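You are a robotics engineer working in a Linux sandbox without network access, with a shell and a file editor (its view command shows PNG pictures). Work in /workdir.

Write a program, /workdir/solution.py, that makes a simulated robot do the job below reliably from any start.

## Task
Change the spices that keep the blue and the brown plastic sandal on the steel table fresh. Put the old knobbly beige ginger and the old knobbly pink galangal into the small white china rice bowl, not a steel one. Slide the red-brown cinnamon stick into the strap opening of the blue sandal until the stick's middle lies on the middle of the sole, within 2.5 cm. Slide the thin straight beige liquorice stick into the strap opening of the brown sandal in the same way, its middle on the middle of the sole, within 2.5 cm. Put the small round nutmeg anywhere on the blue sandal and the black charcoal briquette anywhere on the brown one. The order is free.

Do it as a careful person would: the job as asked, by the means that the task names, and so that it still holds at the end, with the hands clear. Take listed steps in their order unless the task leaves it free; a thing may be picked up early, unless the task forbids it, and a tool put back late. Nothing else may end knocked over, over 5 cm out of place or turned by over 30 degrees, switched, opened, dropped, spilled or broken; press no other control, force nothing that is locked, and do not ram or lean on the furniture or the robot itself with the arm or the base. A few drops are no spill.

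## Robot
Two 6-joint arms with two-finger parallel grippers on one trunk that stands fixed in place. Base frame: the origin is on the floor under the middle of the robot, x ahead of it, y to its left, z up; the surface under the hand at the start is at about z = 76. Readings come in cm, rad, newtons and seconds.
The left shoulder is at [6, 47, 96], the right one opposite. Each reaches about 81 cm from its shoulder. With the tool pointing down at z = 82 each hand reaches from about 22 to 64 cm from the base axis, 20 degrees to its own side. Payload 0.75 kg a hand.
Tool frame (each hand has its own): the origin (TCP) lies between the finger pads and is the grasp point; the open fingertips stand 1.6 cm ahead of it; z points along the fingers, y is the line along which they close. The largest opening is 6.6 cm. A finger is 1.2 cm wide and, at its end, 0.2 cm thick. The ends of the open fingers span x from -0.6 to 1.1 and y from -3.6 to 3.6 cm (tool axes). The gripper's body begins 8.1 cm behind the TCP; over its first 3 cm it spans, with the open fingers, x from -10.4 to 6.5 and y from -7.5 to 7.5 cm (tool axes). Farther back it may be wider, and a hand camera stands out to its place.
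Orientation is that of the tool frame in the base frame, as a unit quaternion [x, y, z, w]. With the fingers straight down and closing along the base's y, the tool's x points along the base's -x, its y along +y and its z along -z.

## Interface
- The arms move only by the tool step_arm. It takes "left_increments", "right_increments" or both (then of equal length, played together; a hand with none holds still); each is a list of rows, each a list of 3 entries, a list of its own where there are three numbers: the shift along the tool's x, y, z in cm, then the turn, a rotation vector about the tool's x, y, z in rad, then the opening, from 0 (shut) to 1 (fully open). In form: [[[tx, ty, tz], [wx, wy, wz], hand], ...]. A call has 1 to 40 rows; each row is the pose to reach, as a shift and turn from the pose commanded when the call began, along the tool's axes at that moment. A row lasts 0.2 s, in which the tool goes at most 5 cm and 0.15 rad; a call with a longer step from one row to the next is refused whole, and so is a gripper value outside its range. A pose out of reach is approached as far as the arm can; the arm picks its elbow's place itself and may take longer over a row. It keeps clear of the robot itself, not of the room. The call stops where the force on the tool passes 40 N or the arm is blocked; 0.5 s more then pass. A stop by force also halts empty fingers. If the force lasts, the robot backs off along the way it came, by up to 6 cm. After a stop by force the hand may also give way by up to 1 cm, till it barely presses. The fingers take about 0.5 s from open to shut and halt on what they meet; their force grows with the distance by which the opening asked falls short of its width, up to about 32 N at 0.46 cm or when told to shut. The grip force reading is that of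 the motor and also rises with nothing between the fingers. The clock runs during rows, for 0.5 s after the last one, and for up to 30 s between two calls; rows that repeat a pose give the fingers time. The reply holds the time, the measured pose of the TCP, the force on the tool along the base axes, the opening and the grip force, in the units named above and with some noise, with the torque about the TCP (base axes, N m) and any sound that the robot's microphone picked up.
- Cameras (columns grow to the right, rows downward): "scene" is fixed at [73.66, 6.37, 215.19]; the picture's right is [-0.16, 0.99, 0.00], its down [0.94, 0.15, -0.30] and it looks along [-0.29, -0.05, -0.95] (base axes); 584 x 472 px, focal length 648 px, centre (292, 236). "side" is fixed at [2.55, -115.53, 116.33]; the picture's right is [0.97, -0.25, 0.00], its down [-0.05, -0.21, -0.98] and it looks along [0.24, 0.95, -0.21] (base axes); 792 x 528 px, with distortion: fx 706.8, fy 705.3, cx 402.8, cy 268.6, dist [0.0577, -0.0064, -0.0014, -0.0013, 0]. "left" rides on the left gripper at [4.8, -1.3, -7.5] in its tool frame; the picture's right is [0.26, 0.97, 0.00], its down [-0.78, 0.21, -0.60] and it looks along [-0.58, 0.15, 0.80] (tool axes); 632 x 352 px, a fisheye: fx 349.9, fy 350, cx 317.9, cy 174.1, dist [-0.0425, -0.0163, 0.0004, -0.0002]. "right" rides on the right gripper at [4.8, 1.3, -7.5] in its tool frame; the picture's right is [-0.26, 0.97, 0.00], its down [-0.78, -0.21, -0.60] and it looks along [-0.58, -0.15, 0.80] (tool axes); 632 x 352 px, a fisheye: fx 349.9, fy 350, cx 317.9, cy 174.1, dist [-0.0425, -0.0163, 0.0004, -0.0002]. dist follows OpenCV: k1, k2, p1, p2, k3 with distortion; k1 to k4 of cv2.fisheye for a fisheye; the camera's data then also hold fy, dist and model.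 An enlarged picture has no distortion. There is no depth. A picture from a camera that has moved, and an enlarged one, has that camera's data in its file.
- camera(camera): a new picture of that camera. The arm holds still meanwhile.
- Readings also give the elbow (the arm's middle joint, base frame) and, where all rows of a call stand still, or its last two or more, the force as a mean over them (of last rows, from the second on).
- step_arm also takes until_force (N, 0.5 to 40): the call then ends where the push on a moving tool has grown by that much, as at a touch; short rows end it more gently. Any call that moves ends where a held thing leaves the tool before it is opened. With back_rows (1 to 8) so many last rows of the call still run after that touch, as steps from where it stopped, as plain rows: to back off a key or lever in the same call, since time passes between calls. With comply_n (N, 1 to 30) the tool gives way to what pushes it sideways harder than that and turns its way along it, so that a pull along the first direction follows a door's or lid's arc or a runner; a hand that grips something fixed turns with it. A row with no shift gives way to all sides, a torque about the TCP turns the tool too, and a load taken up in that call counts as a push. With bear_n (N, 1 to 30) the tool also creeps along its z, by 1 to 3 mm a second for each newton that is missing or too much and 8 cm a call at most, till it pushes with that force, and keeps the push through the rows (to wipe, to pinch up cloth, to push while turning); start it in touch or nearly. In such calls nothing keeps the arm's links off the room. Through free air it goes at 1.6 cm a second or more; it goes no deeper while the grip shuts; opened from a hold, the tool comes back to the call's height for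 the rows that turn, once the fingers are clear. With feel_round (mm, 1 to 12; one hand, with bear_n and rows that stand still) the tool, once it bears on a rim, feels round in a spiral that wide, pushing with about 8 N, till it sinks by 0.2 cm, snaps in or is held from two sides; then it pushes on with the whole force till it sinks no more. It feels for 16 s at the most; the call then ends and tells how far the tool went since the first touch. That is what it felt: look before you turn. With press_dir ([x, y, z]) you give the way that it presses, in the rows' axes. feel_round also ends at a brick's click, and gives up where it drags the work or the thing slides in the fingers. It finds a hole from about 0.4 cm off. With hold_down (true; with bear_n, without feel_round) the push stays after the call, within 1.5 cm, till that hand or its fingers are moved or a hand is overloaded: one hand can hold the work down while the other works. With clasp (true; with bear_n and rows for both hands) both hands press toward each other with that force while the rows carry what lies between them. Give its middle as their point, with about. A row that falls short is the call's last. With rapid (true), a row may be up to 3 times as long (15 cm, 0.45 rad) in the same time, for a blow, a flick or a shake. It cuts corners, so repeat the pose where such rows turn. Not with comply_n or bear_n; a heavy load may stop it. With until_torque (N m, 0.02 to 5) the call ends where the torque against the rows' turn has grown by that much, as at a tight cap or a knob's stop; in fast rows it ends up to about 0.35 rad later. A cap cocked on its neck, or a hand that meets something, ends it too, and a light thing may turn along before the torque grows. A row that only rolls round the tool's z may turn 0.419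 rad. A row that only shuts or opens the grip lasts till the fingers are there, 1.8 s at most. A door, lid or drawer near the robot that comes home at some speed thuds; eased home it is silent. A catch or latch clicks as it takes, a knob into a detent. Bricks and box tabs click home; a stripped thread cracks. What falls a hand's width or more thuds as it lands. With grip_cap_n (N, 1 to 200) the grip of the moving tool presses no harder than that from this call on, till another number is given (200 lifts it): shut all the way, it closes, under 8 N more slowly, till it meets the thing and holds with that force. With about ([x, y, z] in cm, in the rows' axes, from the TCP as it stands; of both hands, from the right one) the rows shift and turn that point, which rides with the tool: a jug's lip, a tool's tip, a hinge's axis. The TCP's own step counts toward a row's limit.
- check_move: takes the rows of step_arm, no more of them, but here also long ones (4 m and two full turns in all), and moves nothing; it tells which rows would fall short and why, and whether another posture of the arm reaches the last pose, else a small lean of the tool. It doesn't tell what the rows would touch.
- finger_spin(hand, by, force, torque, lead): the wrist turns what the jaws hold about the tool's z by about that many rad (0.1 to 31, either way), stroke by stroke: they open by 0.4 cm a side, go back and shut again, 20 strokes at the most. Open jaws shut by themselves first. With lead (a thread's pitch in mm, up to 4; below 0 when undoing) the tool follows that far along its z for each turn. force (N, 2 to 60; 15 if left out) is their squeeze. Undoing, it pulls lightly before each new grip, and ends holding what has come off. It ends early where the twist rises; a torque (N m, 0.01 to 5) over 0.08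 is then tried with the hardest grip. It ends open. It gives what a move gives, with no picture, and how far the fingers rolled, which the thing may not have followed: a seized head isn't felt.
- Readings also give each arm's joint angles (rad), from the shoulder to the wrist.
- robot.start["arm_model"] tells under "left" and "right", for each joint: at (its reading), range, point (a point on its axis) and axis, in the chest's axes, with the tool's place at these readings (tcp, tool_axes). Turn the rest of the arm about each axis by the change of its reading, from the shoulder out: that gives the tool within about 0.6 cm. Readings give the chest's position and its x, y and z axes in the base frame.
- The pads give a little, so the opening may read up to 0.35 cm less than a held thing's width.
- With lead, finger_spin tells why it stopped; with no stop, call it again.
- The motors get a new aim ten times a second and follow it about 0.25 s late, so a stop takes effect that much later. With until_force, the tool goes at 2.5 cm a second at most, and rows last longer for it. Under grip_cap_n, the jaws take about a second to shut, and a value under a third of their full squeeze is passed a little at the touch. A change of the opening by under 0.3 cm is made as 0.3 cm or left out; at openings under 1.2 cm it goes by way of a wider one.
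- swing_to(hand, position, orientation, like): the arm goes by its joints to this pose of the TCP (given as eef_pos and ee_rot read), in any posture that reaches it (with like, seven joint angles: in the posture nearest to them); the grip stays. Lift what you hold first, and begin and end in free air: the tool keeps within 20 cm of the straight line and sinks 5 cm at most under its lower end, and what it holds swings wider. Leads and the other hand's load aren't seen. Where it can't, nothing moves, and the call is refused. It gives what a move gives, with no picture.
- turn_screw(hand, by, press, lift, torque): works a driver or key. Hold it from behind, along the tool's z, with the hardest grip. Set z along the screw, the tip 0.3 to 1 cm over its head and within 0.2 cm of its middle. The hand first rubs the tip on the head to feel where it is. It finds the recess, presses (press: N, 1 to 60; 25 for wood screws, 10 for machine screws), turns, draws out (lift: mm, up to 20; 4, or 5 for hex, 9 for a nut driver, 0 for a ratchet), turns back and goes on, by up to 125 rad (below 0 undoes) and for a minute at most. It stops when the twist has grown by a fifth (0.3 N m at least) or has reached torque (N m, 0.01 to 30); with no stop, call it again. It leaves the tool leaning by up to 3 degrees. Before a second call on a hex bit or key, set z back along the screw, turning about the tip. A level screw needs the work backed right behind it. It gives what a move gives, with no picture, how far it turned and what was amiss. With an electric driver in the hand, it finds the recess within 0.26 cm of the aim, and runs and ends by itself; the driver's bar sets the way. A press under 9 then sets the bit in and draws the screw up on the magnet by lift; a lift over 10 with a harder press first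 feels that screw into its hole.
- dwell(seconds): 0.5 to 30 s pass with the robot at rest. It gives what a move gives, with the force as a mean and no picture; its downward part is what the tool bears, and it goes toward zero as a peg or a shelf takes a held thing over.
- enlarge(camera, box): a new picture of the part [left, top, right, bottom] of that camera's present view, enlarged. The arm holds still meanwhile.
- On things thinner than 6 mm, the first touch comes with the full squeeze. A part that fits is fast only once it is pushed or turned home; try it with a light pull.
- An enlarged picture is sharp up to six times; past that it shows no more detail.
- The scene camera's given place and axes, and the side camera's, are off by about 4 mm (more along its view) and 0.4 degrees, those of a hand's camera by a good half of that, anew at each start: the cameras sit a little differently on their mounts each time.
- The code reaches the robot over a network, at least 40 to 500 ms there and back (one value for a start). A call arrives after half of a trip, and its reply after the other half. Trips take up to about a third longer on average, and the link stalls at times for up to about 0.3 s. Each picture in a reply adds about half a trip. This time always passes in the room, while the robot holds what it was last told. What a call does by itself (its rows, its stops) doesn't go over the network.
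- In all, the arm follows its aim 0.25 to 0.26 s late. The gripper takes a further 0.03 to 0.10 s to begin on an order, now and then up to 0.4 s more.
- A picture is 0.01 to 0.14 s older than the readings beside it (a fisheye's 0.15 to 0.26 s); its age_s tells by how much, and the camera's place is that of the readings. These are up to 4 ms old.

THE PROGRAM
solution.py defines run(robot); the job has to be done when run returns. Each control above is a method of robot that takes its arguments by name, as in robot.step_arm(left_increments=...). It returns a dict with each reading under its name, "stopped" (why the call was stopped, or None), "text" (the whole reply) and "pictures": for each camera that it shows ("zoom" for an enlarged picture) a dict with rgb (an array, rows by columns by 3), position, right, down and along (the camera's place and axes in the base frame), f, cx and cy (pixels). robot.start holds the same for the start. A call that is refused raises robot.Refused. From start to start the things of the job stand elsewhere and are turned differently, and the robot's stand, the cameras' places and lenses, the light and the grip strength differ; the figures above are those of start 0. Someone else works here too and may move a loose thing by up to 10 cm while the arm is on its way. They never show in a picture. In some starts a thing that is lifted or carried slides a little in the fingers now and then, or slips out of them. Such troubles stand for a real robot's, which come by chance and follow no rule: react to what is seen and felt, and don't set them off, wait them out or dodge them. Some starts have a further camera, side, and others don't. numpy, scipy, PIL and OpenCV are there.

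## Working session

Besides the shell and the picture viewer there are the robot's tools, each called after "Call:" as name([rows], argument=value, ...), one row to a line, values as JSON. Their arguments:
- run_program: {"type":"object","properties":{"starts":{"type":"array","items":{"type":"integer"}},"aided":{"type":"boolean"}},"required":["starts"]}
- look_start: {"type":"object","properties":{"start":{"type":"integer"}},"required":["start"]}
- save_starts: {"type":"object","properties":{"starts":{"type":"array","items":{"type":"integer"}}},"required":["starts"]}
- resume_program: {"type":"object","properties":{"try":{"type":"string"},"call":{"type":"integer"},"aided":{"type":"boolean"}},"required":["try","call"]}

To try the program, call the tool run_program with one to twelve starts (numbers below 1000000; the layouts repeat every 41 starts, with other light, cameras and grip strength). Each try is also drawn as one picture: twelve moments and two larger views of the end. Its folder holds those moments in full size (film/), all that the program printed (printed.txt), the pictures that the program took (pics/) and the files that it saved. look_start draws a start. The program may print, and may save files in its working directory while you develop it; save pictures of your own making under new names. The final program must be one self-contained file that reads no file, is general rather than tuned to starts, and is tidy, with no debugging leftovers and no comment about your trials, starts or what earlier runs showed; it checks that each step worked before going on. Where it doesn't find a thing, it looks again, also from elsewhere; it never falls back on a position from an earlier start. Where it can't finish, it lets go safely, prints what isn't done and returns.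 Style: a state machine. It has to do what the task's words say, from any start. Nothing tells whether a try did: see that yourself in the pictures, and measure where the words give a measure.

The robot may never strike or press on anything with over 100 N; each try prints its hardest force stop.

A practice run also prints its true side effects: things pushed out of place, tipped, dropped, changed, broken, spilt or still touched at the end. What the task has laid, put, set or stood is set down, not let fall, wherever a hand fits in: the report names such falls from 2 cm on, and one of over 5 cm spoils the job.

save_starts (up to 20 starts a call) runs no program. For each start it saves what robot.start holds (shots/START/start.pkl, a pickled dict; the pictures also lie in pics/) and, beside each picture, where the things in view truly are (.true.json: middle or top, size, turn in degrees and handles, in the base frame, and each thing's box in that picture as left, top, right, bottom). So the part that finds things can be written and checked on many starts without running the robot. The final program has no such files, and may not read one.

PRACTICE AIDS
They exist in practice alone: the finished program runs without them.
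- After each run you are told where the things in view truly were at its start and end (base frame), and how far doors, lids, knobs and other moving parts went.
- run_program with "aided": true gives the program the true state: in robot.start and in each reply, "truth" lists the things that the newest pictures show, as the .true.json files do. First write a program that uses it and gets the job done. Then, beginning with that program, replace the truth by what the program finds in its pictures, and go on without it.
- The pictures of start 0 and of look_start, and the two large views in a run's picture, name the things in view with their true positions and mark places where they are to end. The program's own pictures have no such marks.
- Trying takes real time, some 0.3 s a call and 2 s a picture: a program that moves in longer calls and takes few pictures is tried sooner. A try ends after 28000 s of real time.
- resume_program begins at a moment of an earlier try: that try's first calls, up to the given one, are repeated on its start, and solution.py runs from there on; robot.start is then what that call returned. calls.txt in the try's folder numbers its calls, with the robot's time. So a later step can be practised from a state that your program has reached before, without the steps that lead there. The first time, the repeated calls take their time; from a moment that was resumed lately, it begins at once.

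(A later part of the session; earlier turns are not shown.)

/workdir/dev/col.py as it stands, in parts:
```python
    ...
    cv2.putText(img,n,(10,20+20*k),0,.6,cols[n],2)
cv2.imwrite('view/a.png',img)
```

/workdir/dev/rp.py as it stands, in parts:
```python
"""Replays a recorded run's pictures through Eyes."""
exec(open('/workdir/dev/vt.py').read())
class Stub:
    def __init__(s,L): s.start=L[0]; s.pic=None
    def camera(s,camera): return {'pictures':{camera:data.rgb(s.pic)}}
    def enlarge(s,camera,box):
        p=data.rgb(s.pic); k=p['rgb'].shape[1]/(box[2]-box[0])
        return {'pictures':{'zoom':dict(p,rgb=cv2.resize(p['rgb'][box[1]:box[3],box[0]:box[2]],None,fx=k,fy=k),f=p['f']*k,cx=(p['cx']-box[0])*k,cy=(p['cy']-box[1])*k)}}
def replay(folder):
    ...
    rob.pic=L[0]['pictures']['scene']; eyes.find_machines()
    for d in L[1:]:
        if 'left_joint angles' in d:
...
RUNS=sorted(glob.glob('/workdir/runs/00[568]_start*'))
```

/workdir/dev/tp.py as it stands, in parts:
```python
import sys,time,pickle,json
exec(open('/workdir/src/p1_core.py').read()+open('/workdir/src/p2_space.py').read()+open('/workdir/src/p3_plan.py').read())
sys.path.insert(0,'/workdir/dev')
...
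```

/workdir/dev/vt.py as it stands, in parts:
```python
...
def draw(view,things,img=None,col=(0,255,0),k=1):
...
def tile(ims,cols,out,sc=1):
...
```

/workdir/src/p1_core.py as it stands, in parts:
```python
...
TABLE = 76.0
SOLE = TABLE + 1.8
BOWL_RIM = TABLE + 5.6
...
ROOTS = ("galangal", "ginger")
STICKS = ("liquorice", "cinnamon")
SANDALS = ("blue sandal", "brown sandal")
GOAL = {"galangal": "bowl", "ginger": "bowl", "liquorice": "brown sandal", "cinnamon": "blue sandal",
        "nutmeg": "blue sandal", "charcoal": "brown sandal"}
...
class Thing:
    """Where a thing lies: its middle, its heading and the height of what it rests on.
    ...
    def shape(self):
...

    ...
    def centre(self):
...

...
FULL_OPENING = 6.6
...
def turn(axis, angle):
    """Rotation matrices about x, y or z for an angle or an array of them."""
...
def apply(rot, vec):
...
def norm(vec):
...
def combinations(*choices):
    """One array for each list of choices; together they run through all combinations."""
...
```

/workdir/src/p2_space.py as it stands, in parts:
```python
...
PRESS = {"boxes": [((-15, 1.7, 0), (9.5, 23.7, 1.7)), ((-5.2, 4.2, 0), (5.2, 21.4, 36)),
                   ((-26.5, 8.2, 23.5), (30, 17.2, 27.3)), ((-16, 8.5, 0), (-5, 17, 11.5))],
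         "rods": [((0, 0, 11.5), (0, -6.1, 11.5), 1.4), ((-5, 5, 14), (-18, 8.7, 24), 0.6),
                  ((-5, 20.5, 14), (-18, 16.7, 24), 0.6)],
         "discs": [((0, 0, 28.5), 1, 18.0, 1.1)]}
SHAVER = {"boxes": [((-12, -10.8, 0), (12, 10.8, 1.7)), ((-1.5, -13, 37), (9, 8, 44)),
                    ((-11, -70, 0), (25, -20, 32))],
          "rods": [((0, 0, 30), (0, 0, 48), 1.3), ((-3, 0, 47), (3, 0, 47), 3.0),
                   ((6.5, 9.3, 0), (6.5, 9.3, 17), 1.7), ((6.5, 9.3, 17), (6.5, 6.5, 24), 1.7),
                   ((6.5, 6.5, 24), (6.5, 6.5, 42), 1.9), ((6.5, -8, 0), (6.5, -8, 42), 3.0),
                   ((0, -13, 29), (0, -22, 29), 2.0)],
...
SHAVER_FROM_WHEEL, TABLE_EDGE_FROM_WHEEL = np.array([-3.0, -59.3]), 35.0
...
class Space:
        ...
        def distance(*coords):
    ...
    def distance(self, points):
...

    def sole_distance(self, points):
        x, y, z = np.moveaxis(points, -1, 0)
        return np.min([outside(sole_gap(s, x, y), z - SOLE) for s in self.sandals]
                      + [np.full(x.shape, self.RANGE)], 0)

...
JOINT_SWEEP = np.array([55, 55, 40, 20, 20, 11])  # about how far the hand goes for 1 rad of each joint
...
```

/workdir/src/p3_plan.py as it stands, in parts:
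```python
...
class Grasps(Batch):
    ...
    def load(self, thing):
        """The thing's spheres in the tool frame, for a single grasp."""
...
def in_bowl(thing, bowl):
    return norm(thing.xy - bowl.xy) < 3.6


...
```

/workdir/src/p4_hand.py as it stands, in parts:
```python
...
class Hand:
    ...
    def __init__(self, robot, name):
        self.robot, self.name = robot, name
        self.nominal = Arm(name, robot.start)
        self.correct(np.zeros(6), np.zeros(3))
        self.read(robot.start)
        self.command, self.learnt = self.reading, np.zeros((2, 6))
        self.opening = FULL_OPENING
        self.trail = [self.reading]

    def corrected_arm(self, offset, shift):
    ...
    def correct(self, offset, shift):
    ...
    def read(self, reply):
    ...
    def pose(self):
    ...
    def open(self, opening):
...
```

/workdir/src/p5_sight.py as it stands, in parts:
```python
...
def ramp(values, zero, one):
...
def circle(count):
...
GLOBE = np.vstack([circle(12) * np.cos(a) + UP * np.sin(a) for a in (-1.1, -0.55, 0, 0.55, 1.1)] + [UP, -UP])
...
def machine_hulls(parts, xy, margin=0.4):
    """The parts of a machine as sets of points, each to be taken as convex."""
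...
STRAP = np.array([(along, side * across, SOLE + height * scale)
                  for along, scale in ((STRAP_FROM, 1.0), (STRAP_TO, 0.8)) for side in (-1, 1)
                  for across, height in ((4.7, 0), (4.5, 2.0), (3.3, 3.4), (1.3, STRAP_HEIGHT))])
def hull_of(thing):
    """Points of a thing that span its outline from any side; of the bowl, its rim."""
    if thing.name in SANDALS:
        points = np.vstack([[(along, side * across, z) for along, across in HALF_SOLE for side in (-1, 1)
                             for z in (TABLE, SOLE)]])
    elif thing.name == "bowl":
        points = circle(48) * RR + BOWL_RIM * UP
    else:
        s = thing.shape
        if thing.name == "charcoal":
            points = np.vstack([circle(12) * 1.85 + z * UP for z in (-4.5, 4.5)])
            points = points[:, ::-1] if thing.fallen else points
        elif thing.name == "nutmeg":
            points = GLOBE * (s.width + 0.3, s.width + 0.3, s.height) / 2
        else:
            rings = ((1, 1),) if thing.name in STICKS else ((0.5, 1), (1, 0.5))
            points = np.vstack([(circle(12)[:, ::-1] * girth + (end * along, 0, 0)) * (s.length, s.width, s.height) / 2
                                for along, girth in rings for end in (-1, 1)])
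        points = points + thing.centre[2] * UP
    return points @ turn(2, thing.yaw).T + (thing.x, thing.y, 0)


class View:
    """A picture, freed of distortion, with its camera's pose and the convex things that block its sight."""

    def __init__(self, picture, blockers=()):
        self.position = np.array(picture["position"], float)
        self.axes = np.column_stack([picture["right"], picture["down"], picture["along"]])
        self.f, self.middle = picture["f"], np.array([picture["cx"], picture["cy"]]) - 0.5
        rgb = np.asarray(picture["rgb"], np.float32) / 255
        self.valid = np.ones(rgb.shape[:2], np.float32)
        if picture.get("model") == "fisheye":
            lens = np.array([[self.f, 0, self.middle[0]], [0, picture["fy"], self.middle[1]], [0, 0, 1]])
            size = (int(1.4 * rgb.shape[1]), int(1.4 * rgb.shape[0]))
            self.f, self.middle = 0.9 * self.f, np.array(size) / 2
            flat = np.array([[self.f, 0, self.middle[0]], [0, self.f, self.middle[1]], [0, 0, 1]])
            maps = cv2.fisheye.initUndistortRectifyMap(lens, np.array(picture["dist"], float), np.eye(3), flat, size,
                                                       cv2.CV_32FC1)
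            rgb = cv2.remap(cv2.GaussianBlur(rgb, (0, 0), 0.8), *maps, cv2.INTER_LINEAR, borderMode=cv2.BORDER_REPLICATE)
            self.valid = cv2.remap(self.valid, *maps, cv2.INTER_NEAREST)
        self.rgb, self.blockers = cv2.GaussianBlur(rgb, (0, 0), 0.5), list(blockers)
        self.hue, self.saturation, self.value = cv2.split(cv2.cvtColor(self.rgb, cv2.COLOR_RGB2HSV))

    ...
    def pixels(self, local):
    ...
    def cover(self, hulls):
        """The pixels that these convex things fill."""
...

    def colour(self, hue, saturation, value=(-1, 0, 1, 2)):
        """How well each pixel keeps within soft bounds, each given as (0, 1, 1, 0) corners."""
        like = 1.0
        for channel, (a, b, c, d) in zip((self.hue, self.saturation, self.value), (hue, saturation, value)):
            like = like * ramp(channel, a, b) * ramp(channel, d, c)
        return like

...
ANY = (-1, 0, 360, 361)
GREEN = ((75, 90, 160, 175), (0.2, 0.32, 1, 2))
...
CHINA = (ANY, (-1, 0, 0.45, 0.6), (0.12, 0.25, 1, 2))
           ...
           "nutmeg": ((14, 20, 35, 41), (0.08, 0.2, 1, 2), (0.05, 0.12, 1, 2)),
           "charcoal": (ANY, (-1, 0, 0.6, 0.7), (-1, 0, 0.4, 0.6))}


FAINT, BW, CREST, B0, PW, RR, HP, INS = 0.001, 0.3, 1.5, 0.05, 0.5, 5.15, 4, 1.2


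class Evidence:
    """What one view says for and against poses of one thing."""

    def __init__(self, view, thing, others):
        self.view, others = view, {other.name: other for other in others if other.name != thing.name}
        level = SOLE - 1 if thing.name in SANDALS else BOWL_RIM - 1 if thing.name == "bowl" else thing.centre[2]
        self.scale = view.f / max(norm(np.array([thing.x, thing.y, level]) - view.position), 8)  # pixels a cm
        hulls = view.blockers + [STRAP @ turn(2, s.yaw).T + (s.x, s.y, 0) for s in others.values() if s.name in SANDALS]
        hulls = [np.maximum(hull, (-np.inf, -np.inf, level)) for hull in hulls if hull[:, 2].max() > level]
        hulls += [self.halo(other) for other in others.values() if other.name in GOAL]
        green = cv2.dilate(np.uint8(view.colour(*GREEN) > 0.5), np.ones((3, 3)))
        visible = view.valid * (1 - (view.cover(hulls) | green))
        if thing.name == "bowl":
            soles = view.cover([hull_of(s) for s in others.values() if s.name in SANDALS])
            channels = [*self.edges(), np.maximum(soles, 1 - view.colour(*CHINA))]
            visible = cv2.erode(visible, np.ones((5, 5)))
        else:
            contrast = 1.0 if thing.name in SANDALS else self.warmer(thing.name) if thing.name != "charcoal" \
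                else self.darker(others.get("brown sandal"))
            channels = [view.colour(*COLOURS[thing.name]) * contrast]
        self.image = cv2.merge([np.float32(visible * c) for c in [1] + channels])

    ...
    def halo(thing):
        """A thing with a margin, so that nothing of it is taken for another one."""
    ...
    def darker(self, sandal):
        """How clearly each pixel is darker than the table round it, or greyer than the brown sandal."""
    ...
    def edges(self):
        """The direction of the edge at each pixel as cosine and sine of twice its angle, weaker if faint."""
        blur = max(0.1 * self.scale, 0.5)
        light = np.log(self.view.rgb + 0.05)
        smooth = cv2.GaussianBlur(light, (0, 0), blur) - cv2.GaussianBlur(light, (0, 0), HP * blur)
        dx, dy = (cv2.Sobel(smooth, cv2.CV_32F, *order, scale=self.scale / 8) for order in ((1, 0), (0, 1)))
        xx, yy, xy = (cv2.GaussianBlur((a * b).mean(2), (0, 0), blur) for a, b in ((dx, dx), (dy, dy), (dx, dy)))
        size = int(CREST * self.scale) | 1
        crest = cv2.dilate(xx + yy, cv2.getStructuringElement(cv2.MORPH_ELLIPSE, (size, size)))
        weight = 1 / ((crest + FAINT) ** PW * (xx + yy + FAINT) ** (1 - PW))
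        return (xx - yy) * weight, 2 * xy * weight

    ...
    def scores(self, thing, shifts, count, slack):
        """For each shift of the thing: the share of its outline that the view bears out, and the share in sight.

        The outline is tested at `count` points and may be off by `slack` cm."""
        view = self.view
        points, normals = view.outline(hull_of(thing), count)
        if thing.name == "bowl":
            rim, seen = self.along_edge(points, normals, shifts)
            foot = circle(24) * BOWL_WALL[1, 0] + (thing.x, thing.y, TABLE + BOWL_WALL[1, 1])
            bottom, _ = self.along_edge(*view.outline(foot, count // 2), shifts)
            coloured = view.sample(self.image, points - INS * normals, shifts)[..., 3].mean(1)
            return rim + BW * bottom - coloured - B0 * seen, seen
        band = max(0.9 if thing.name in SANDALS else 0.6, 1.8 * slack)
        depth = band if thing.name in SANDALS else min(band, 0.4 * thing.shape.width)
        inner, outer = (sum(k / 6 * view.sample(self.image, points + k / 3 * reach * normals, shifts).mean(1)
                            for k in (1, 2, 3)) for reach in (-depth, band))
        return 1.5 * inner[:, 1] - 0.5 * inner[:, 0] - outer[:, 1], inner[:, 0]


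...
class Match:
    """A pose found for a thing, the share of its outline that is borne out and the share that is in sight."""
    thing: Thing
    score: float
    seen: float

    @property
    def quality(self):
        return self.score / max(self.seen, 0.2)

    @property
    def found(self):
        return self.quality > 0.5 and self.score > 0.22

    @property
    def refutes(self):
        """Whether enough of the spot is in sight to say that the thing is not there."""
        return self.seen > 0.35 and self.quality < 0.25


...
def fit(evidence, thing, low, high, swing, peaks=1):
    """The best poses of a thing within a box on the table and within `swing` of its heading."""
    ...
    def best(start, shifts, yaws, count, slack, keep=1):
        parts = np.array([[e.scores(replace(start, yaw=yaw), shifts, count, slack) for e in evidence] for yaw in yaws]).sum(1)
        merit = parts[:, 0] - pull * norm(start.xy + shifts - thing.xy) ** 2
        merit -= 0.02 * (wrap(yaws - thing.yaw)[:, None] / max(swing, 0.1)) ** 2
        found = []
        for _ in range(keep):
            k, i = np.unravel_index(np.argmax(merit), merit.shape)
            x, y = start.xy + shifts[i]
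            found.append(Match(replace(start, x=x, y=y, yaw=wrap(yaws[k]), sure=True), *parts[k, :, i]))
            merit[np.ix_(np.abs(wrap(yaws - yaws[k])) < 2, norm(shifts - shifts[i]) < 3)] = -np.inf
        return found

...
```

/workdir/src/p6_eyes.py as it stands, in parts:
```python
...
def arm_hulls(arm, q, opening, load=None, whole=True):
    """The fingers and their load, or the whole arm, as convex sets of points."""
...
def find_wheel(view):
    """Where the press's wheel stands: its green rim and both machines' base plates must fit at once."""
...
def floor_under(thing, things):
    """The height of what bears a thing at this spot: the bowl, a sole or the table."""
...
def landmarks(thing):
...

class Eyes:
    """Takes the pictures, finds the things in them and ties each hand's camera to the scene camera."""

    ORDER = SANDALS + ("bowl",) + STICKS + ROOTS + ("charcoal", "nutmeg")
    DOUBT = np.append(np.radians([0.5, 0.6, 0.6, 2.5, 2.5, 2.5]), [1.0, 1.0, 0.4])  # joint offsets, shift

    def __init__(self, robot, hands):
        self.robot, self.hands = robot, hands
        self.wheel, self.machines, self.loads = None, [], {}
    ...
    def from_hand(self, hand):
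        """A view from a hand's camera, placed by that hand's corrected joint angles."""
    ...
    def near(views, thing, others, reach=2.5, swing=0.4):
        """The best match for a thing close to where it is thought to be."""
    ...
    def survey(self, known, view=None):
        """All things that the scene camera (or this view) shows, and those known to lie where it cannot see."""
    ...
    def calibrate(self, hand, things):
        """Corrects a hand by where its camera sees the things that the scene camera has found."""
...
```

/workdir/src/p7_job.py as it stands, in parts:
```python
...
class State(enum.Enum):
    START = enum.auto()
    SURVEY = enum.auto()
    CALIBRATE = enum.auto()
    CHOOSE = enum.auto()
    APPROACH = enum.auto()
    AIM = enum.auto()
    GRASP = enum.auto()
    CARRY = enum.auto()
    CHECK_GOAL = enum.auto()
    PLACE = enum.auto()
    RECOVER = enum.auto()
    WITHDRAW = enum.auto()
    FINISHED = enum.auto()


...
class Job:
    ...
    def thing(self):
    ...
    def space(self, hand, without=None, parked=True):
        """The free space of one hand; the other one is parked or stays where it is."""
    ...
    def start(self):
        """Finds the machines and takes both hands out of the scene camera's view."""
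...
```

```bash
cd /workdir && python3 - <<'E'
p='src/p5_sight.py'; s=open(p).read()
s=s.replace("FAINT, BW, CREST, B0, PW, RR, HP, INS = 0.001, 0.3, 1.5, 0.05, 0.5, 5.15, 4, 1.2\n\n\n","")
s=s.replace("circle(48) * RR + BOWL_RIM","circle(48) * 5.25 + BOWL_RIM").replace("HP * blur","6 * blur").replace("points - INS * normals","points - normals")
s=s.replace("int(CREST * self.scale)","int(1.5 * self.scale)").replace("(crest + FAINT) ** PW * (xx + yy + FAINT) ** (1 - PW)","(crest + 0.001) ** 0.4 * (xx + yy + 0.001) ** 0.6")
s=s.replace("return rim + BW * bottom - coloured - B0 * seen, seen","return (rim + 0.2 * bottom - coloured - 0.1 * seen) / 0.85, seen")
s=s.replace('''        hulls += [self.halo(other) for other in others.values() if other.name in GOAL]
''','''        bowl = others.get("bowl")
        hulls += [self.halo(other) for other in others.values() if other.name in GOAL and not in_bowl(other, bowl)]
        if bowl and thing.name in GOAL and thing.name not in ROOTS:
            hulls.append(np.vstack([hull_of(bowl), (bowl.x, bowl.y, TABLE)]))
''')
s=s.replace('''"""The direction of the edge at each pixel as cosine and sine of twice its angle, weaker if faint."""''','''"""The edges' direction as cosine and sine of twice their angle, weaker where faint or off their crest."""''')
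open(p,'w').write(s)
p='src/p3_plan.py'; s=open(p).read()
s=s.replace("    return norm(thing.xy - bowl.xy) < 3.6","    return bowl is not None and thing.name in ROOTS and norm(thing.xy - bowl.xy) < 3.6")
open(p,'w').write(s)
E
python3 /tmp/t7.py 0 AIM & python3 /tmp/t7.py 1 AIM; wait
```

```text
/005_start1  l5 l6 r4 r6 A:lgal .3/2 q.9 s1.0 A:lgin .4/1 q.6 s1.0 A:lliq .3/0 q1.0 s1.0 A:rcin .5/0 q.9 s1.0 A:rnut .4/0 q1.0 s1.0 A:lcha .5/0 q.0 s1.0
/005_start0  l7 l7 r6 r4 A:lgal .5/1 q.9 s1.0 A:rgin .3/0 q.8 s1.0 A:lgin 1.2/0 q.9 s.8 A:lliq .9/0 q1.0 s1.0 A:rcin .1/0 q1.0 s1.0 A:rnut .3/0 q.8 s1.0 A:lcha 1.4/0 q.3 s1.0
/005_start2  l5 l6 r6 r9 A:lgal .4/0 q.9 s1.0 A:lgin .8/1 q.8 s1.0 A:lliq .5/0 q.9 s1.0 A:rcin .1/0 q1.0 s1.0 A:lnut .4/0 q1.0 s1.0 A:lcha .1/0 q1.0 s.9
/005_start3  l4 l8 r6 r9 A:lgal .5/0 q.9 s1.0 A:rgin .2/0 q.8 s1.0 A:lgin .3/1 q.8 s1.0 A:rliq .3/0 q.9 s1.0 A:lliq .5/3 q.9 s.5 A:lliq .3/4 q.9 s.5 A:lliq .4/4 q.9 s.5 A:rcin .3/0 q1.0 s1.0 A:rnut .4/0 q1.0 s1.0 A:lcha 1.2/0 q.6 s.3
006_start10  l6 l5 r6 r4 A:lgal .4/1 q.7 s1.0 A:lgal 1.3/0 q.6 s1.0 A:lgin .2/4 q.8 s.8 A:lliq .2/1 q1.0 s1.0 A:lliq .5/0 q.9 s1.0 A:rcin .3/0 q1.0 s1.0 A:rcin .3/0 q1.0 s1.0 A:rcin .4/2 q1.0 s1.0 A:rcin .3/1 q1.0 s1.0 A:rcin .3/2 q1.0 s1.0 A:rcin .3/2 q1.0 s1.0 A:rnut .4/0 q1.0 s1.0 A:lcha .3/0 q1.0 s.6
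006_start13  l7 l4 r4 r7 A:lgal .6/4 q.9 s.9 A:lgal .4/3 q.5 s.7 A:lgal .7/0 q.9 s1.0 A:lgin .1/1 q.8 s1.0 A:lliq .7/0 q.9 s.6 A:rcin .2/1 q1.0 s1.0 A:rcin .1/1 q1.0 s1.0 A:rcin .1/1 q1.0 s1.0 A:rcin .0/0 q1.0 s1.0 A:rcin .0/0 q1.0 s1.0 A:rnut .6/0 q1.0 s1.0 A:lcha .2/0 q1.0 s1.0
006_start20  l6 r7 r6 A:lgal .3/1 q.9 s1.0 A:lgal .4/0 q.9 s1.0 A:rgin .5/1 q.8 s1.0 A:rliq .3/0 q1.0 s1.0 A:rcin .3/0 q1.0 s1.0 A:rnut .2/0 q1.0 s1.0 A:lcha .8/0 q1.0 s.8
/006_start3  l7 l8 r5 r7 A:lgal .7/0 q.9 s1.0 A:lgal .4/0 q1.0 s1.0 A:lgal .8/1 q.9 s1.0 A:rgin .4/0 q.8 s.9 A:lgin .7/1 q.8 s1.0 A:lgin .7/1 q.8 s1.0 A:rliq .1/0 q.9 s1.0 A:lliq .6/2 q1.0 s.5 A:rcin .2/0 q1.0 s1.0 A:rcin .1/0 q1.0 s1.0 A:rnut .2/0 q1.0 s1.0 A:lcha 1.8/0 q.7 s.3
/006_start4  l4 l5 r4 r3 A:lgal .9/0 q1.0 s1.0 A:rgin .3/1 q.8 s1.0 A:lgin .4/2 q.8 s1.0 A:lliq .5/0 q1.0 s1.0 A:rcin 1.3/2 q1.0 s.5 A:rnut .5/0 q1.0 s1.0 A:lcha .5/0 q1.0 s1.0
/006_start5  l5 l4 r5 r3 A:lgal 1.3/3 q.9 s1.0 A:lgal 1.0/3 q.9 s.5 A:lgal .8/4 q1.0 s1.0 A:lgin 1.0/0 q.8 s1.0 A:lliq .1/0 q1.0 s1.0 A:lliq 1.2/2 q1.0 s1.0 A:lliq 1.6/2 q.9 s1.0 A:lliq .7/0 q.9 s1.0 A:rcin .3/1 q1.0 s1.0 A:rcin .3/0 q1.0 s1.0 A:rcin .3/1 q1.0 s1.0 A:rcin .3/0 q1.0 s1.0 A:rnut .1/0 q.9 s1.0 A:lcha .6/0 q1.0 s1.0
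/006_start7  l5 l7 r5 r8 A:lgal .1/1 q1.0 s1.0 A:lgin .3/0 q.9 s1.0 A:rliq .2/0 q.9 s1.0 A:rliq .1/0 q.9 s1.0 A:rliq .2/0 q.9 s1.0 A:rcin .2/0 q1.0 s1.0 A:rcin .1/0 q1.0 s1.0 A:rcin .3/0 q1.0 s1.0 A:rnut .4/0 q1.0 s1.0 A:lcha .1/0 q1.0 s1.0
/006_start8  r5 r5 A:rgal .6/1 q.9 s1.0 A:rgin .6/0 q.8 s1.0 A:rliq .6/0 q1.0 s1.0 A:rcin .3/2 q1.0 s1.0 A:rcin .3/0 q1.0 s1.0 A:rcin .3/0 q1.0 s1.0 A:rcin .3/0 q1.0 s1.0 A:rnut .3/0 q1.0 s1.0 A:rcha .6/0 q1.0 s1.0
008_start20  l4 r8 r6 A:lgal .1/1 q.9 s1.0 A:lgal .3/1 q.9 s1.0 A:rgin .5/1 q.8 s1.0 A:rliq .4/0 q.9 s1.0 A:rcin .5/0 q1.0 s1.0 A:rnut .3/0 q1.0 s1.0 A:lcha .8/0 q1.0 s.7
008_start10  l6 l5 r6 r5 A:lgal .5/1 q.8 s1.0 A:lgal .5/2 q.8 s1.0 A:lgin .2/4 q.8 s.8 A:lliq .3/0 q1.0 s1.0 A:lliq .3/1 q.9 s.6 A:lliq .3/0 q1.0 s.6 A:lliq .3/0 q1.0 s.7 A:lliq .3/0 q.9 s.6 A:rcin .5/0 q1.0 s1.0 A:rnut .3/0 q1.0 s1.0 A:lcha .3/0 q1.0 s.6
008_start22  l5 l7 r5 r7 A:lgal .2/1 q.9 s1.0 A:lgin .2/1 q.8 s1.0 A:lliq .2/1 q1.0 s1.0 A:rcin .5/2 q1.0 s.9 A:rnut .3/0 q1.0 s1.0 A:lcha .3/0 q.3 s.4
```

```bash
cd /workdir && cat > /tmp/t8.py <<'E'
exec(open('/workdir/dev/rp.py').read())
ims=[]
for f in RUNS:
    if f[-10:].lstrip('/_0') not in sys.argv[2:]: continue
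    K={}
    for d,eyes,hands,T in replay(f):
        c=d['args']['camera']
        if c=='scene':
            if not K: K=eyes.survey({}); md=np.median([K[n].xy-T[n].xy for n in K],0)
            continue
        h=hands[c]
        if d['state']=='CALIBRATE': eyes.calibrate(h,K); continue
        if d['state']!='AIM' or d['name']!=sys.argv[1]: continue
        S={n:replace(t,x=t.x+md[0],y=t.y+md[1]) for n,t in T.items()}; n=d['name']
        v=eyes.from_hand(h); m=eyes.near([v],S[n],S.values()); e=Evidence(v,S[n],S.values())
        img=draw(v,[m.thing],draw(v,[S[n]],col=(0,0,255))); cv2.putText(img,f[-10:]+' q%.2f'%m.quality,(5,20),0,.7,(0,0,255))
        ims+=[img,np.uint8(np.dstack([e.image[...,0]*100,e.image[...,1]*255,e.image[...,1]*255]))]
tile(ims,4,'view/a.png',.45)
E
python3 /tmp/t8.py charcoal 5_start0 5_start1 5_start3 6_start3 8_start22 8_start10
```

```text
(no output)
```

View /workdir/view/a.png

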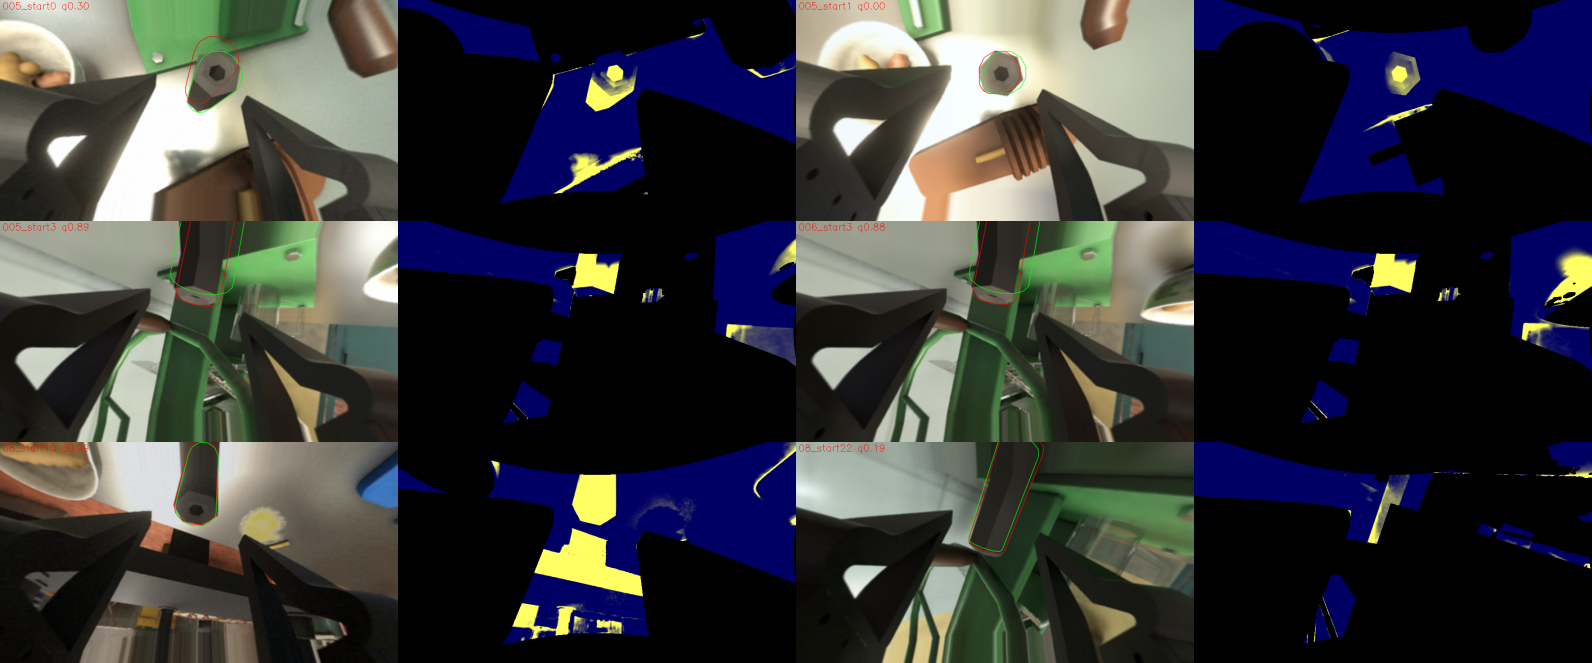

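```bash
cd /workdir && cp -r src /tmp/src_bak1 && python3 - <<'E'
p='src/p5_sight.py'; s=open(p).read()
s=s.replace('''    """A picture, freed of distortion, with its camera's pose and the convex things that block its sight."""

    def __init__(self, picture, blockers=()):''','''    """A picture, freed of distortion, with its camera's pose and the convex things that block its sight.

    The green wheel is a blocker of its own kind: one can see between its spokes."""

    def __init__(self, picture, blockers=(), wheel=()):''')
s=s.replace("self.rgb, self.blockers = cv2.GaussianBlur(rgb, (0, 0), 0.5), list(blockers)","self.rgb, self.blockers, self.wheel = cv2.GaussianBlur(rgb, (0, 0), 0.5), list(blockers), list(wheel)")
s=s.replace('''    def colour(self, hue''','''    def is_behind(self, hull, points):
        """Whether a convex thing lies wholly beyond these points."""
        ray = points.mean(0) - self.position
        ways = GLOBE[GLOBE @ ray > 0.3 * norm(ray)].T
        return np.any((hull @ ways).min(0) > (points @ ways).max(0))

    def colour(self, hue''')
old=s[s.index("    def __init__(self, view, thing, others):"):s.index("        if thing.name == \"bowl\":\n            soles")]
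new='''    def __init__(self, view, thing, others, nearby=True):
        self.view, others = view, {other.name: other for other in others if other.name != thing.name}
        level = SOLE - 1 if thing.name in SANDALS else BOWL_RIM - 1 if thing.name == "bowl" else thing.centre[2]
        self.scale = view.f / max(norm(np.array([thing.x, thing.y, level]) - view.position), 8)  # pixels a cm

        def in_front(hulls):
            return [np.maximum(hull, (-np.inf, -np.inf, level)) for hull in hulls if hull[:, 2].max() > level
                    and not (nearby and thing.upright and view.is_behind(hull, hull_of(thing)))]

        sandals, bowl = [other for other in others.values() if other.name in SANDALS], others.get("bowl")
        hulls = in_front(view.blockers + [STRAP @ turn(2, s.yaw).T + (s.x, s.y, 0) for s in sandals])
        hulls += [self.halo(other) for other in others.values() if other.name in GOAL and not in_bowl(other, bowl)]
        if bowl and thing.name in GOAL and thing.name not in ROOTS:
            hulls += in_front([np.vstack([hull_of(bowl), (bowl.x, bowl.y, TABLE)])])
        green = view.colour(*GREEN)
        spokes = cv2.dilate(np.uint8(green > 0.5), np.ones((3, 3))) & view.cover(in_front(view.wheel))
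        visible = view.valid * (1 - (view.cover(hulls) | spokes))
'''
s=s.replace(old,new)
s=s.replace('''            soles = view.cover([hull_of(s) for s in others.values() if s.name in SANDALS])
            channels = [*self.edges(), np.maximum(soles, 1 - view.colour(*CHINA))]''','''            soles = view.cover([hull_of(s) for s in sandals])
            channels = [*self.edges(), np.maximum(soles, 1 - view.colour(*CHINA))]''')
s=s.replace('''else self.darker(others.get("brown sandal"))''','''else self.darker(others.get("brown sandal")) * (1 - green)''')
s=s.replace('''"charcoal": (ANY, (-1, 0, 0.6, 0.7), (-1, 0, 0.4, 0.6))}''','''"charcoal": (ANY, (-1, 0, 0.6, 0.7), (-1, 0, 0.55, 0.72))}''')
open(p,'w').write(s)

p='src/p6_eyes.py'; s=open(p).read()
old=s[s.index("class Eyes:"):]
new='''def table_area(wheel):
    """Two corners of the part of the table on which the things may lie."""
    return wheel + (0.5 - TABLE_EDGE_FROM_WHEEL, -72), wheel + (26, 24)


def near(view, thing, others, reach=2.5, swing=0.4):
    """The best match for a thing close to where it is thought to be."""
    return fit(Evidence(view, thing, others), thing, thing.xy - reach, thing.xy + reach, swing)[0]


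def grounded(view, match, others):
    """A match, fitted anew if the thing rests on something else there than was assumed."""
    floor = floor_under(match.thing, others)
    if match.thing.name not in GOAL or match.score < 0.1 or abs(floor - match.thing.floor) < 1:
        return match
    return near(view, replace(match.thing, floor=floor), others, 2.0)


def anywhere(view, name, others, low, high):
    """The best match for a thing in a part of the table."""
    matches = []
    for fallen in (False, True)[:1 + (name == "charcoal")]:
        guess = Thing(name, *(low + high) / 2, fallen=fallen)
        matches += fit(Evidence(view, guess, others, nearby=False), guess, low, high, np.pi, 3)
    return max((grounded(view, match, others) for match in matches), key=lambda m: m.score - 0.1 * m.thing.fallen)


class Eyes:
    """Takes the pictures, finds the things in them and ties each hand's camera to the scene camera."""

    ORDER = SANDALS + ("bowl",) + STICKS + ROOTS + ("charcoal", "nutmeg")
    DOUBT = np.append(np.radians([0.5, 0.6, 0.6, 2.5, 2.5, 2.5]), [1.0, 1.0, 0.4])  # joint offsets, shift
    PLAIN = 0.6  # a score that no other thing reaches by chance

    def __init__(self, robot, hands):
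        self.robot, self.hands = robot, hands
        self.wheel, self.machines, self.wheel_hulls = None, [], []
        self.scene_position = np.array(robot.start["pictures"]["scene"]["position"])
        self.sightings = {name: [] for name in hands}
        self.first_views = {name: self.mounted(hand, robot.start["pictures"][name]) for name, hand in hands.items()}

    def picture(self, camera):
        return self.robot.camera(camera=camera)["pictures"][camera]

    def find_machines(self):
        """Tells whether one of the cameras shows where the machines stand."""
        for camera in ("scene", "scene", "left", "right"):
            wheel, score = find_wheel(View(self.picture(camera)))
            if score > 0.15:
                *press, disc = machine_hulls(PRESS, wheel)
                self.wheel, self.wheel_hulls = wheel, [disc]
                self.machines = press + machine_hulls(SHAVER, wheel + SHAVER_FROM_WHEEL)
                return True
        return False

    def blockers(self, looking=None):
        return self.machines + [hull for hand in self.hands.values() for hull in
                                arm_hulls(hand.arm, hand.q, hand.width, hand.load, hand is not looking)]

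    def scene(self, box=None):
        """A view from the scene camera, or an enlarged part of it, without the floor before the table."""
        picture = self.picture("scene") if box is None else self.robot.enlarge(camera="scene", box=box)["pictures"]["zoom"]
        view = View(picture, self.blockers(), self.wheel_hulls)
        view.valid *= 1 - view.cover([combinations((-60, self.wheel[0] - TABLE_EDGE_FROM_WHEEL), (-150, 150), [TABLE]).T])
        return view

    def zoom(self, view, thing):
        """An enlarged view round a thing in a view from the scene camera."""
        size = np.array(view.valid.shape[::-1])
        corner = np.clip(view.pixels(view.local(landmarks(thing).mean(0))) - size / 6, 0, size - size // 3).astype(int)
        return self.scene([*map(int, corner), *map(int, corner + size // 3)])

    def mounted(self, hand, picture):
        """The view of a picture that a hand's camera has just taken."""
        view = View(picture, wheel=self.wheel_hulls)
        pos, rot = hand.nominal.pose(hand.reading)
        view.mount = (view.position - pos) @ rot, rot.T @ view.axes
        self.place_view(view, hand)
        return view

    def place_view(self, view, hand):
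        """Puts a hand's view where that hand's corrected joint angles say it is."""
        pos, rot = hand.pose
        view.position, view.axes, view.blockers = pos + rot @ view.mount[0], rot @ view.mount[1], self.blockers(hand)

    def from_hand(self, hand):
        return self.mounted(hand, self.picture(hand.name))

    def would_show(self, hand, q, points, space):
        """How well a hand's camera would show each point (columns) from each set of joint angles (rows)."""
        view = self.first_views[hand.name]
        field = cv2.erode(view.valid * (1 - view.cover(view.blockers[2 * list(self.hands).index(hand.name):][:0])),
                          np.ones((41, 41)))
        pos, rot = hand.arm.pose(q)
        eyes = pos + apply(rot, view.mount[0])
        local = (points - eyes[:, None]) @ rot @ view.mount[1]
        inside = ndimage.map_coordinates(field, np.moveaxis(view.pixels(local)[..., ::-1], -1, 0), order=0)
        return inside * ramp(norm(local), 60, 25) * space.sight_is_free(points, eyes[:, None])

    def survey(self, known, held=None):
        """All things that the scene camera shows, and those known to lie where it cannot see them."""
        view, found, close = self.scene(), {}, {}
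        known = {name: thing for name, thing in known.items() if name != held}
        stored = [name for name, thing in known.items() if thing.sure and in_bowl(thing, known.get("bowl"))]
        for name in self.ORDER:
            if name in known and name not in stored:
                close[name] = match = near(view, known[name], {**known, **found}.values())
                if match.found and norm(match.thing.xy - known[name].xy) < 1.0:
                    found[name] = match.thing
        for name in self.ORDER:
            if name in found or name == held:
                continue
            before = known.get(name)
            if name in stored and "bowl" in found:
                x, y = before.xy + found["bowl"].xy - known["bowl"].xy
                before = replace(before, x=x, y=y)
            hidden = name in stored or (before is not None and before.sure and not close[name].refutes)
            match = anywhere(view, name, found.values(), *table_area(self.wheel))
            if name in close and close[name].score + 0.15 > match.score:
                match = grounded(view, close[name], found.values())
            elif hidden and match.score < self.PLAIN:
                found[name] = before
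                continue
            if match.score > 0.1 and not match.is_clear:
                match = near(self.zoom(view, match.thing), match.thing, found.values(), 1.8)
            if match.found or hidden:
                found[name] = match.thing if match.found else before
        return found

    def seek(self, view, names, things, spot):
        """Those of the named things that a hand's view plainly shows round a spot on the table."""
        low, high = table_area(self.wheel)
        low, high, found = np.maximum(low, spot - 18), np.minimum(high, spot + 18), {}
        for name in filter(names.__contains__, self.ORDER):
            others = [*things.values(), *found.values()]
            match = near(view, anywhere(view, name, others, low, high).thing, others)
            if match.is_clear:
                found[name] = match.thing
        return found

    def observe(self, hand, things, reaches=(2.0,)):
        """Looks for the things with a hand's camera and corrects the hand by where they show.

        Gives the view and the matches."""
        view, earlier = self.from_hand(hand), self.sightings[hand.name]
        for reach in reaches:
            matches, sightings = {}, []
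            for name in filter(things.__contains__, self.ORDER):
                thing = things[name]
                if not view.shows(hull_of(thing)) or in_bowl(thing, things.get("bowl")):
                    continue
                seen = {n: m.thing for n, m in matches.items() if m.found}
                matches[name] = match = near(view, thing, ({**things, **seen} if reach < 3 else seen).values(), reach, 0.2)
                if match.is_clear and match.seen > 0.65:
                    rays = view.local(landmarks(match.thing)) @ view.mount[1].T
                    sightings += [(hand.reading, view.mount[0], ray / norm(ray), mark)
                                  for ray, mark in zip(rays, landmarks(thing))]
            self.sightings[hand.name] = earlier + sightings
            self.adjust(hand)
            self.place_view(view, hand)
        return view, matches

    def changes(self, things, matches):
        """The things that a hand's matches or the scene camera show to have left their places."""
        view, gone = self.scene(), []
        for name, thing in things.items():
            if not in_bowl(thing, things.get("bowl")):
                tests = [near(view, thing, things.values(), 1.5, 0.2)] + ([matches[name]] if name in matches else [])
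                if any(test.refutes for test in tests) and not any(test.is_clear for test in tests):
                    gone.append(name)
        return gone

    def adjust(self, hand):
        """The small joint offsets and the shift of an arm that best explain its sightings, the nearest first."""
        if not self.sightings[hand.name]:
            return
        readings, eyes, rays, marks = map(np.array, zip(*self.sightings[hand.name]))
        weights = (1 + (norm((readings - hand.reading) * JOINT_SWEEP) / 30) ** 2) ** -0.5

        def errors(values):
            pos, rot = hand.corrected_arm(values[:6], values[6:]).pose(readings + values[:6])
            offs = marks - pos - apply(rot, eyes)
            misses = np.cross(offs, apply(rot, rays)) * (weights / (0.2 + 0.004 * norm(offs)))[:, None]
            return np.append(misses / (1 + norm(misses)[:, None] ** 2 / 4) ** 0.25, values / self.DOUBT)

        values = least_squares(errors, np.zeros(9), x_scale=self.DOUBT).x
        hand.correct(values[:6], values[6:])
'''
s=s.replace(old,new)
s=s.replace('''        self.first_views = {name: self.mounted(hand, robot.start["pictures"][name]) for name, hand in hands.items()}
''','''        self.fields = {name: self.field(hand) for name, hand in hands.items()}
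''')
old=s[s.index("    def would_show"):s.index("        pos, rot = hand.arm.pose(q)\n        eyes = pos")]
s=s.replace(old,'''    def field(self, hand):
        """A view of a hand's camera, and the part of it that is well clear of its edges and the open fingers."""
        view = self.mounted(hand, self.robot.start["pictures"][hand.name])
        free = view.valid * (1 - view.cover(arm_hulls(hand.arm, hand.q, FULL_OPENING, whole=False)))
        return view, cv2.erode(free, np.ones((41, 41)), borderValue=0)

    def would_show(self, hand, q, points, space):
        """How well a hand's camera would show each point (columns) from each set of joint angles (rows)."""
        view, field = self.fields[hand.name]
''')
open(p,'w').write(s)

p='src/p5_sight.py'; s=open(p).read()
s=s.replace('''    @property
    def refutes(self):''','''    @property
    def is_clear(self):
        return self.quality > 0.62 and self.score > 0.35

    @property
    def refutes(self):''')
s=s.replace("np.array([[e.scores(replace(start, yaw=yaw), shifts, count, slack) for e in evidence] for yaw in yaws]).sum(1)","np.array([evidence.scores(replace(start, yaw=yaw), shifts, count, slack) for yaw in yaws])")
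s=s.replace('''    def is_behind(self''','''    def shows(self, points):
        """Whether some of these points fall within the picture."""
        local = self.local(points)
        return np.any((local[:, 2] > 1) & np.all(np.abs(self.pixels(local) - self.middle) < self.middle, 1))

    def is_behind(self''')
open(p,'w').write(s)

p='src/p4_hand.py'; s=open(p).read()
s=s.replace("        self.opening = FULL_OPENING\n        self.trail","        self.opening, self.load = FULL_OPENING, None\n        self.trail")
open(p,'w').write(s)

p='src/p2_space.py'; s=open(p).read()
s=s.replace('''    def sole_distance(self''','''    def sight_is_free(self, points, eyes):
        """Whether nothing stands between these points and eyes, leaving out the points' first 3 cm."""
        rays = eyes - points
        length = norm(rays)[..., None]
        return np.all([self.distance(points + rays * np.minimum(way / length, 1)) > 0 for way in np.arange(3, 50, 2.5)], 0)

    def sole_distance(self''')
open(p,'w').write(s)
E
python3 - <<'E'
import pickle
L=pickle.load(open('/workdir/runs/006_start3/log.pkl','rb'))
last=None
for d in L:
    for t in d.get('truth') or []:
        if t['name'] in('green-flowered rice bowl','galangal piece'):
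            k=(t['name'],tuple(round(v) for v in t['centre']))
            if k not in (last or set()): last=(last or set())|{k}; print(d['index'],d['state'],d.get('name'),k)
E
cat runs/006_start3/states.txt | head -40
```

```text
0 None None ('green-flowered rice bowl', (41, 24, 79))
0 None None ('galangal piece', (54, 3, 79))
30 GRASP galangal ('galangal piece', (53, 4, 82))
31 RECOVER galangal ('galangal piece', (51, 12, 77))
41 APPROACH galangal ('green-flowered rice bowl', (41, 33, 79))
51 GRASP galangal ('galangal piece', (50, 12, 82))
52 CARRY galangal ('galangal piece', (43, 8, 92))
53 CARRY galangal ('galangal piece', (42, 23, 87))
54 CARRY galangal ('galangal piece', (42, 24, 87))
56 PLACE galangal ('galangal piece', (42, 24, 80))
60 PLACE galangal ('galangal piece', (43, 24, 77))
80 GRASP galangal ('galangal piece', (42, 22, 82))
81 CARRY galangal ('galangal piece', (40, 33, 86))
83 PLACE galangal ('galangal piece', (40, 33, 84))
84 RECOVER galangal ('galangal piece', (41, 33, 78))
4 t9 cpu0.1 START->SURVEY None r [ 24.  -43.  103.2] w6.60
9 t9 cpu0.1 SURVEY->CALIBRATE None r [ 24.  -43.  103.2] w6.60
19 t46 cpu0.3 CALIBRATE->CHOOSE None r [ 23.8 -43.1 103.3] w6.60
19 t46 cpu0.1 CHOOSE->APPROACH galangal l [ 23.7  42.9 103.4] w6.60 cost 2.8 stop False
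23 t68 cpu0.1 APPROACH->AIM galangal l [52.5  3.5 85.6] w5.40
24 t68 cpu0.0 AIM->GRASP galangal l [52.5  3.5 85.6] w5.40
30 t87 cpu0.0 GRASP->None galangal l [52.8  3.3 82.5] w2.98
31 t89 cpu0.0 RECOVER->WITHDRAW galangal l [52.9  3.3 82.6] w4.48
35 t116 cpu0.1 WITHDRAW->SURVEY galangal l [ 23.9  43.1 103.1] w4.48
40 t116 cpu0.1 SURVEY->CHOOSE galangal l [ 23.9  43.1 103.1] w4.48
40 t116 cpu0.8 CHOOSE->APPROACH galangal l [ 23.9  43.1 103.1] w4.48 cost 4.1 stop False
44 t129 cpu0.2 APPROACH->AIM galangal l [49.9 11.3 83.2] w4.48
45 t129 cpu0.0 AIM->GRASP galangal l [49.9 11.3 83.2] w4.48
51 t142 cpu0.0 GRASP->CARRY galangal l [49.9 11.8 82.8] w2.62
54 t154 cpu0.1 CARRY->CHECK_GOAL galangal l [41.  23.2 87.3] w2.62
55 t154 cpu0.0 CHECK_GOAL->PLACE galangal l [41.  23.2 87.3] w2.62
62 t167 cpu0.0 PLACE->WITHDRAW galangal l [40.7 23.2 87.5] w4.51
65 t182 cpu0.2 WITHDRAW->SURVEY galangal l [ 24.   43.  103.6] w4.51
70 t182 cpu0.1 SURVEY->CHOOSE galangal l [ 24.   43.  103.6] w4.51
70 t182 cpu0.9 CHOOSE->APPROACH galangal l [ 24.   43.  103.6] w4.51 cost 4.7 stop False
72 t196 cpu0.1 APPROACH->AIM galangal l [40.8 21.8 82.8] w5.41
73 t196 cpu0.0 AIM->GRASP galangal l [40.8 21.8 82.8] w5.41
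80 t211 cpu0.0 GRASP->CARRY galangal l [41.  21.6 83. ] w2.38
81 t218 cpu0.1 CARRY->CHECK_GOAL galangal l [39.5 32.8 87.3] w2.38
82 t218 cpu0.0 CHECK_GOAL->PLACE galangal l [39.5 32.8 87.3] w2.38
83 t220 cpu0.0 PLACE->None galangal l [40.  33.  85.2] w2.38
84 t222 cpu0.0 RECOVER->WITHDRAW galangal l [39.9 33.  85.1] w3.88
87 t234 cpu0.1 WITHDRAW->SURVEY galangal l [ 23.8  43.1 103.7] w3.88
92 t234 cpu0.1 SURVEY->CHOOSE galangal l [ 23.8  43.1 103.7] w3.88
92 t234 cpu1.9 CHOOSE->APPROACH ginger r [ 23.8 -43.1 103.3] w6.60 cost 7.3 stop True
95 t251 cpu0.1 APPROACH->AIM ginger r [ 48.8 -12.9  85.2] w5.80
96 t251 cpu0.0 AIM->GRASP ginger r [ 48.8 -12.9  85.2] w5.80
102 t265 cpu0.0 GRASP->CARRY ginger r [ 48.5 -13.   84.3] w2.80
104 t271 cpu0.0 CARRY->CHECK_GOAL ginger r [ 36.7 -11.9  84.8] w2.80
104 t271 cpu0.0 CHECK_GOAL->PLACE ginger r [ 36.7 -11.9  84.8] w2.80
109 t280 cpu0.0 PLACE->WITHDRAW ginger r [ 36.6 -11.9  84.8] w4.39
111 t290 cpu0.1 WITHDRAW->SURVEY ginger r [ 23.8 -43.  103.6] w4.39
116 t290 cpu0.1 SURVEY->CHOOSE ginger r [ 23.8 -43.  103.6] w4.39
116 t290 cpu0.1 CHOOSE->APPROACH ginger l [ 23.8  43.1 103.7] w3.88 cost 3.3 stop False
122 t319 cpu0.1 APPROACH->AIM ginger l [ 35.6 -10.1  83. ] w5.78
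```

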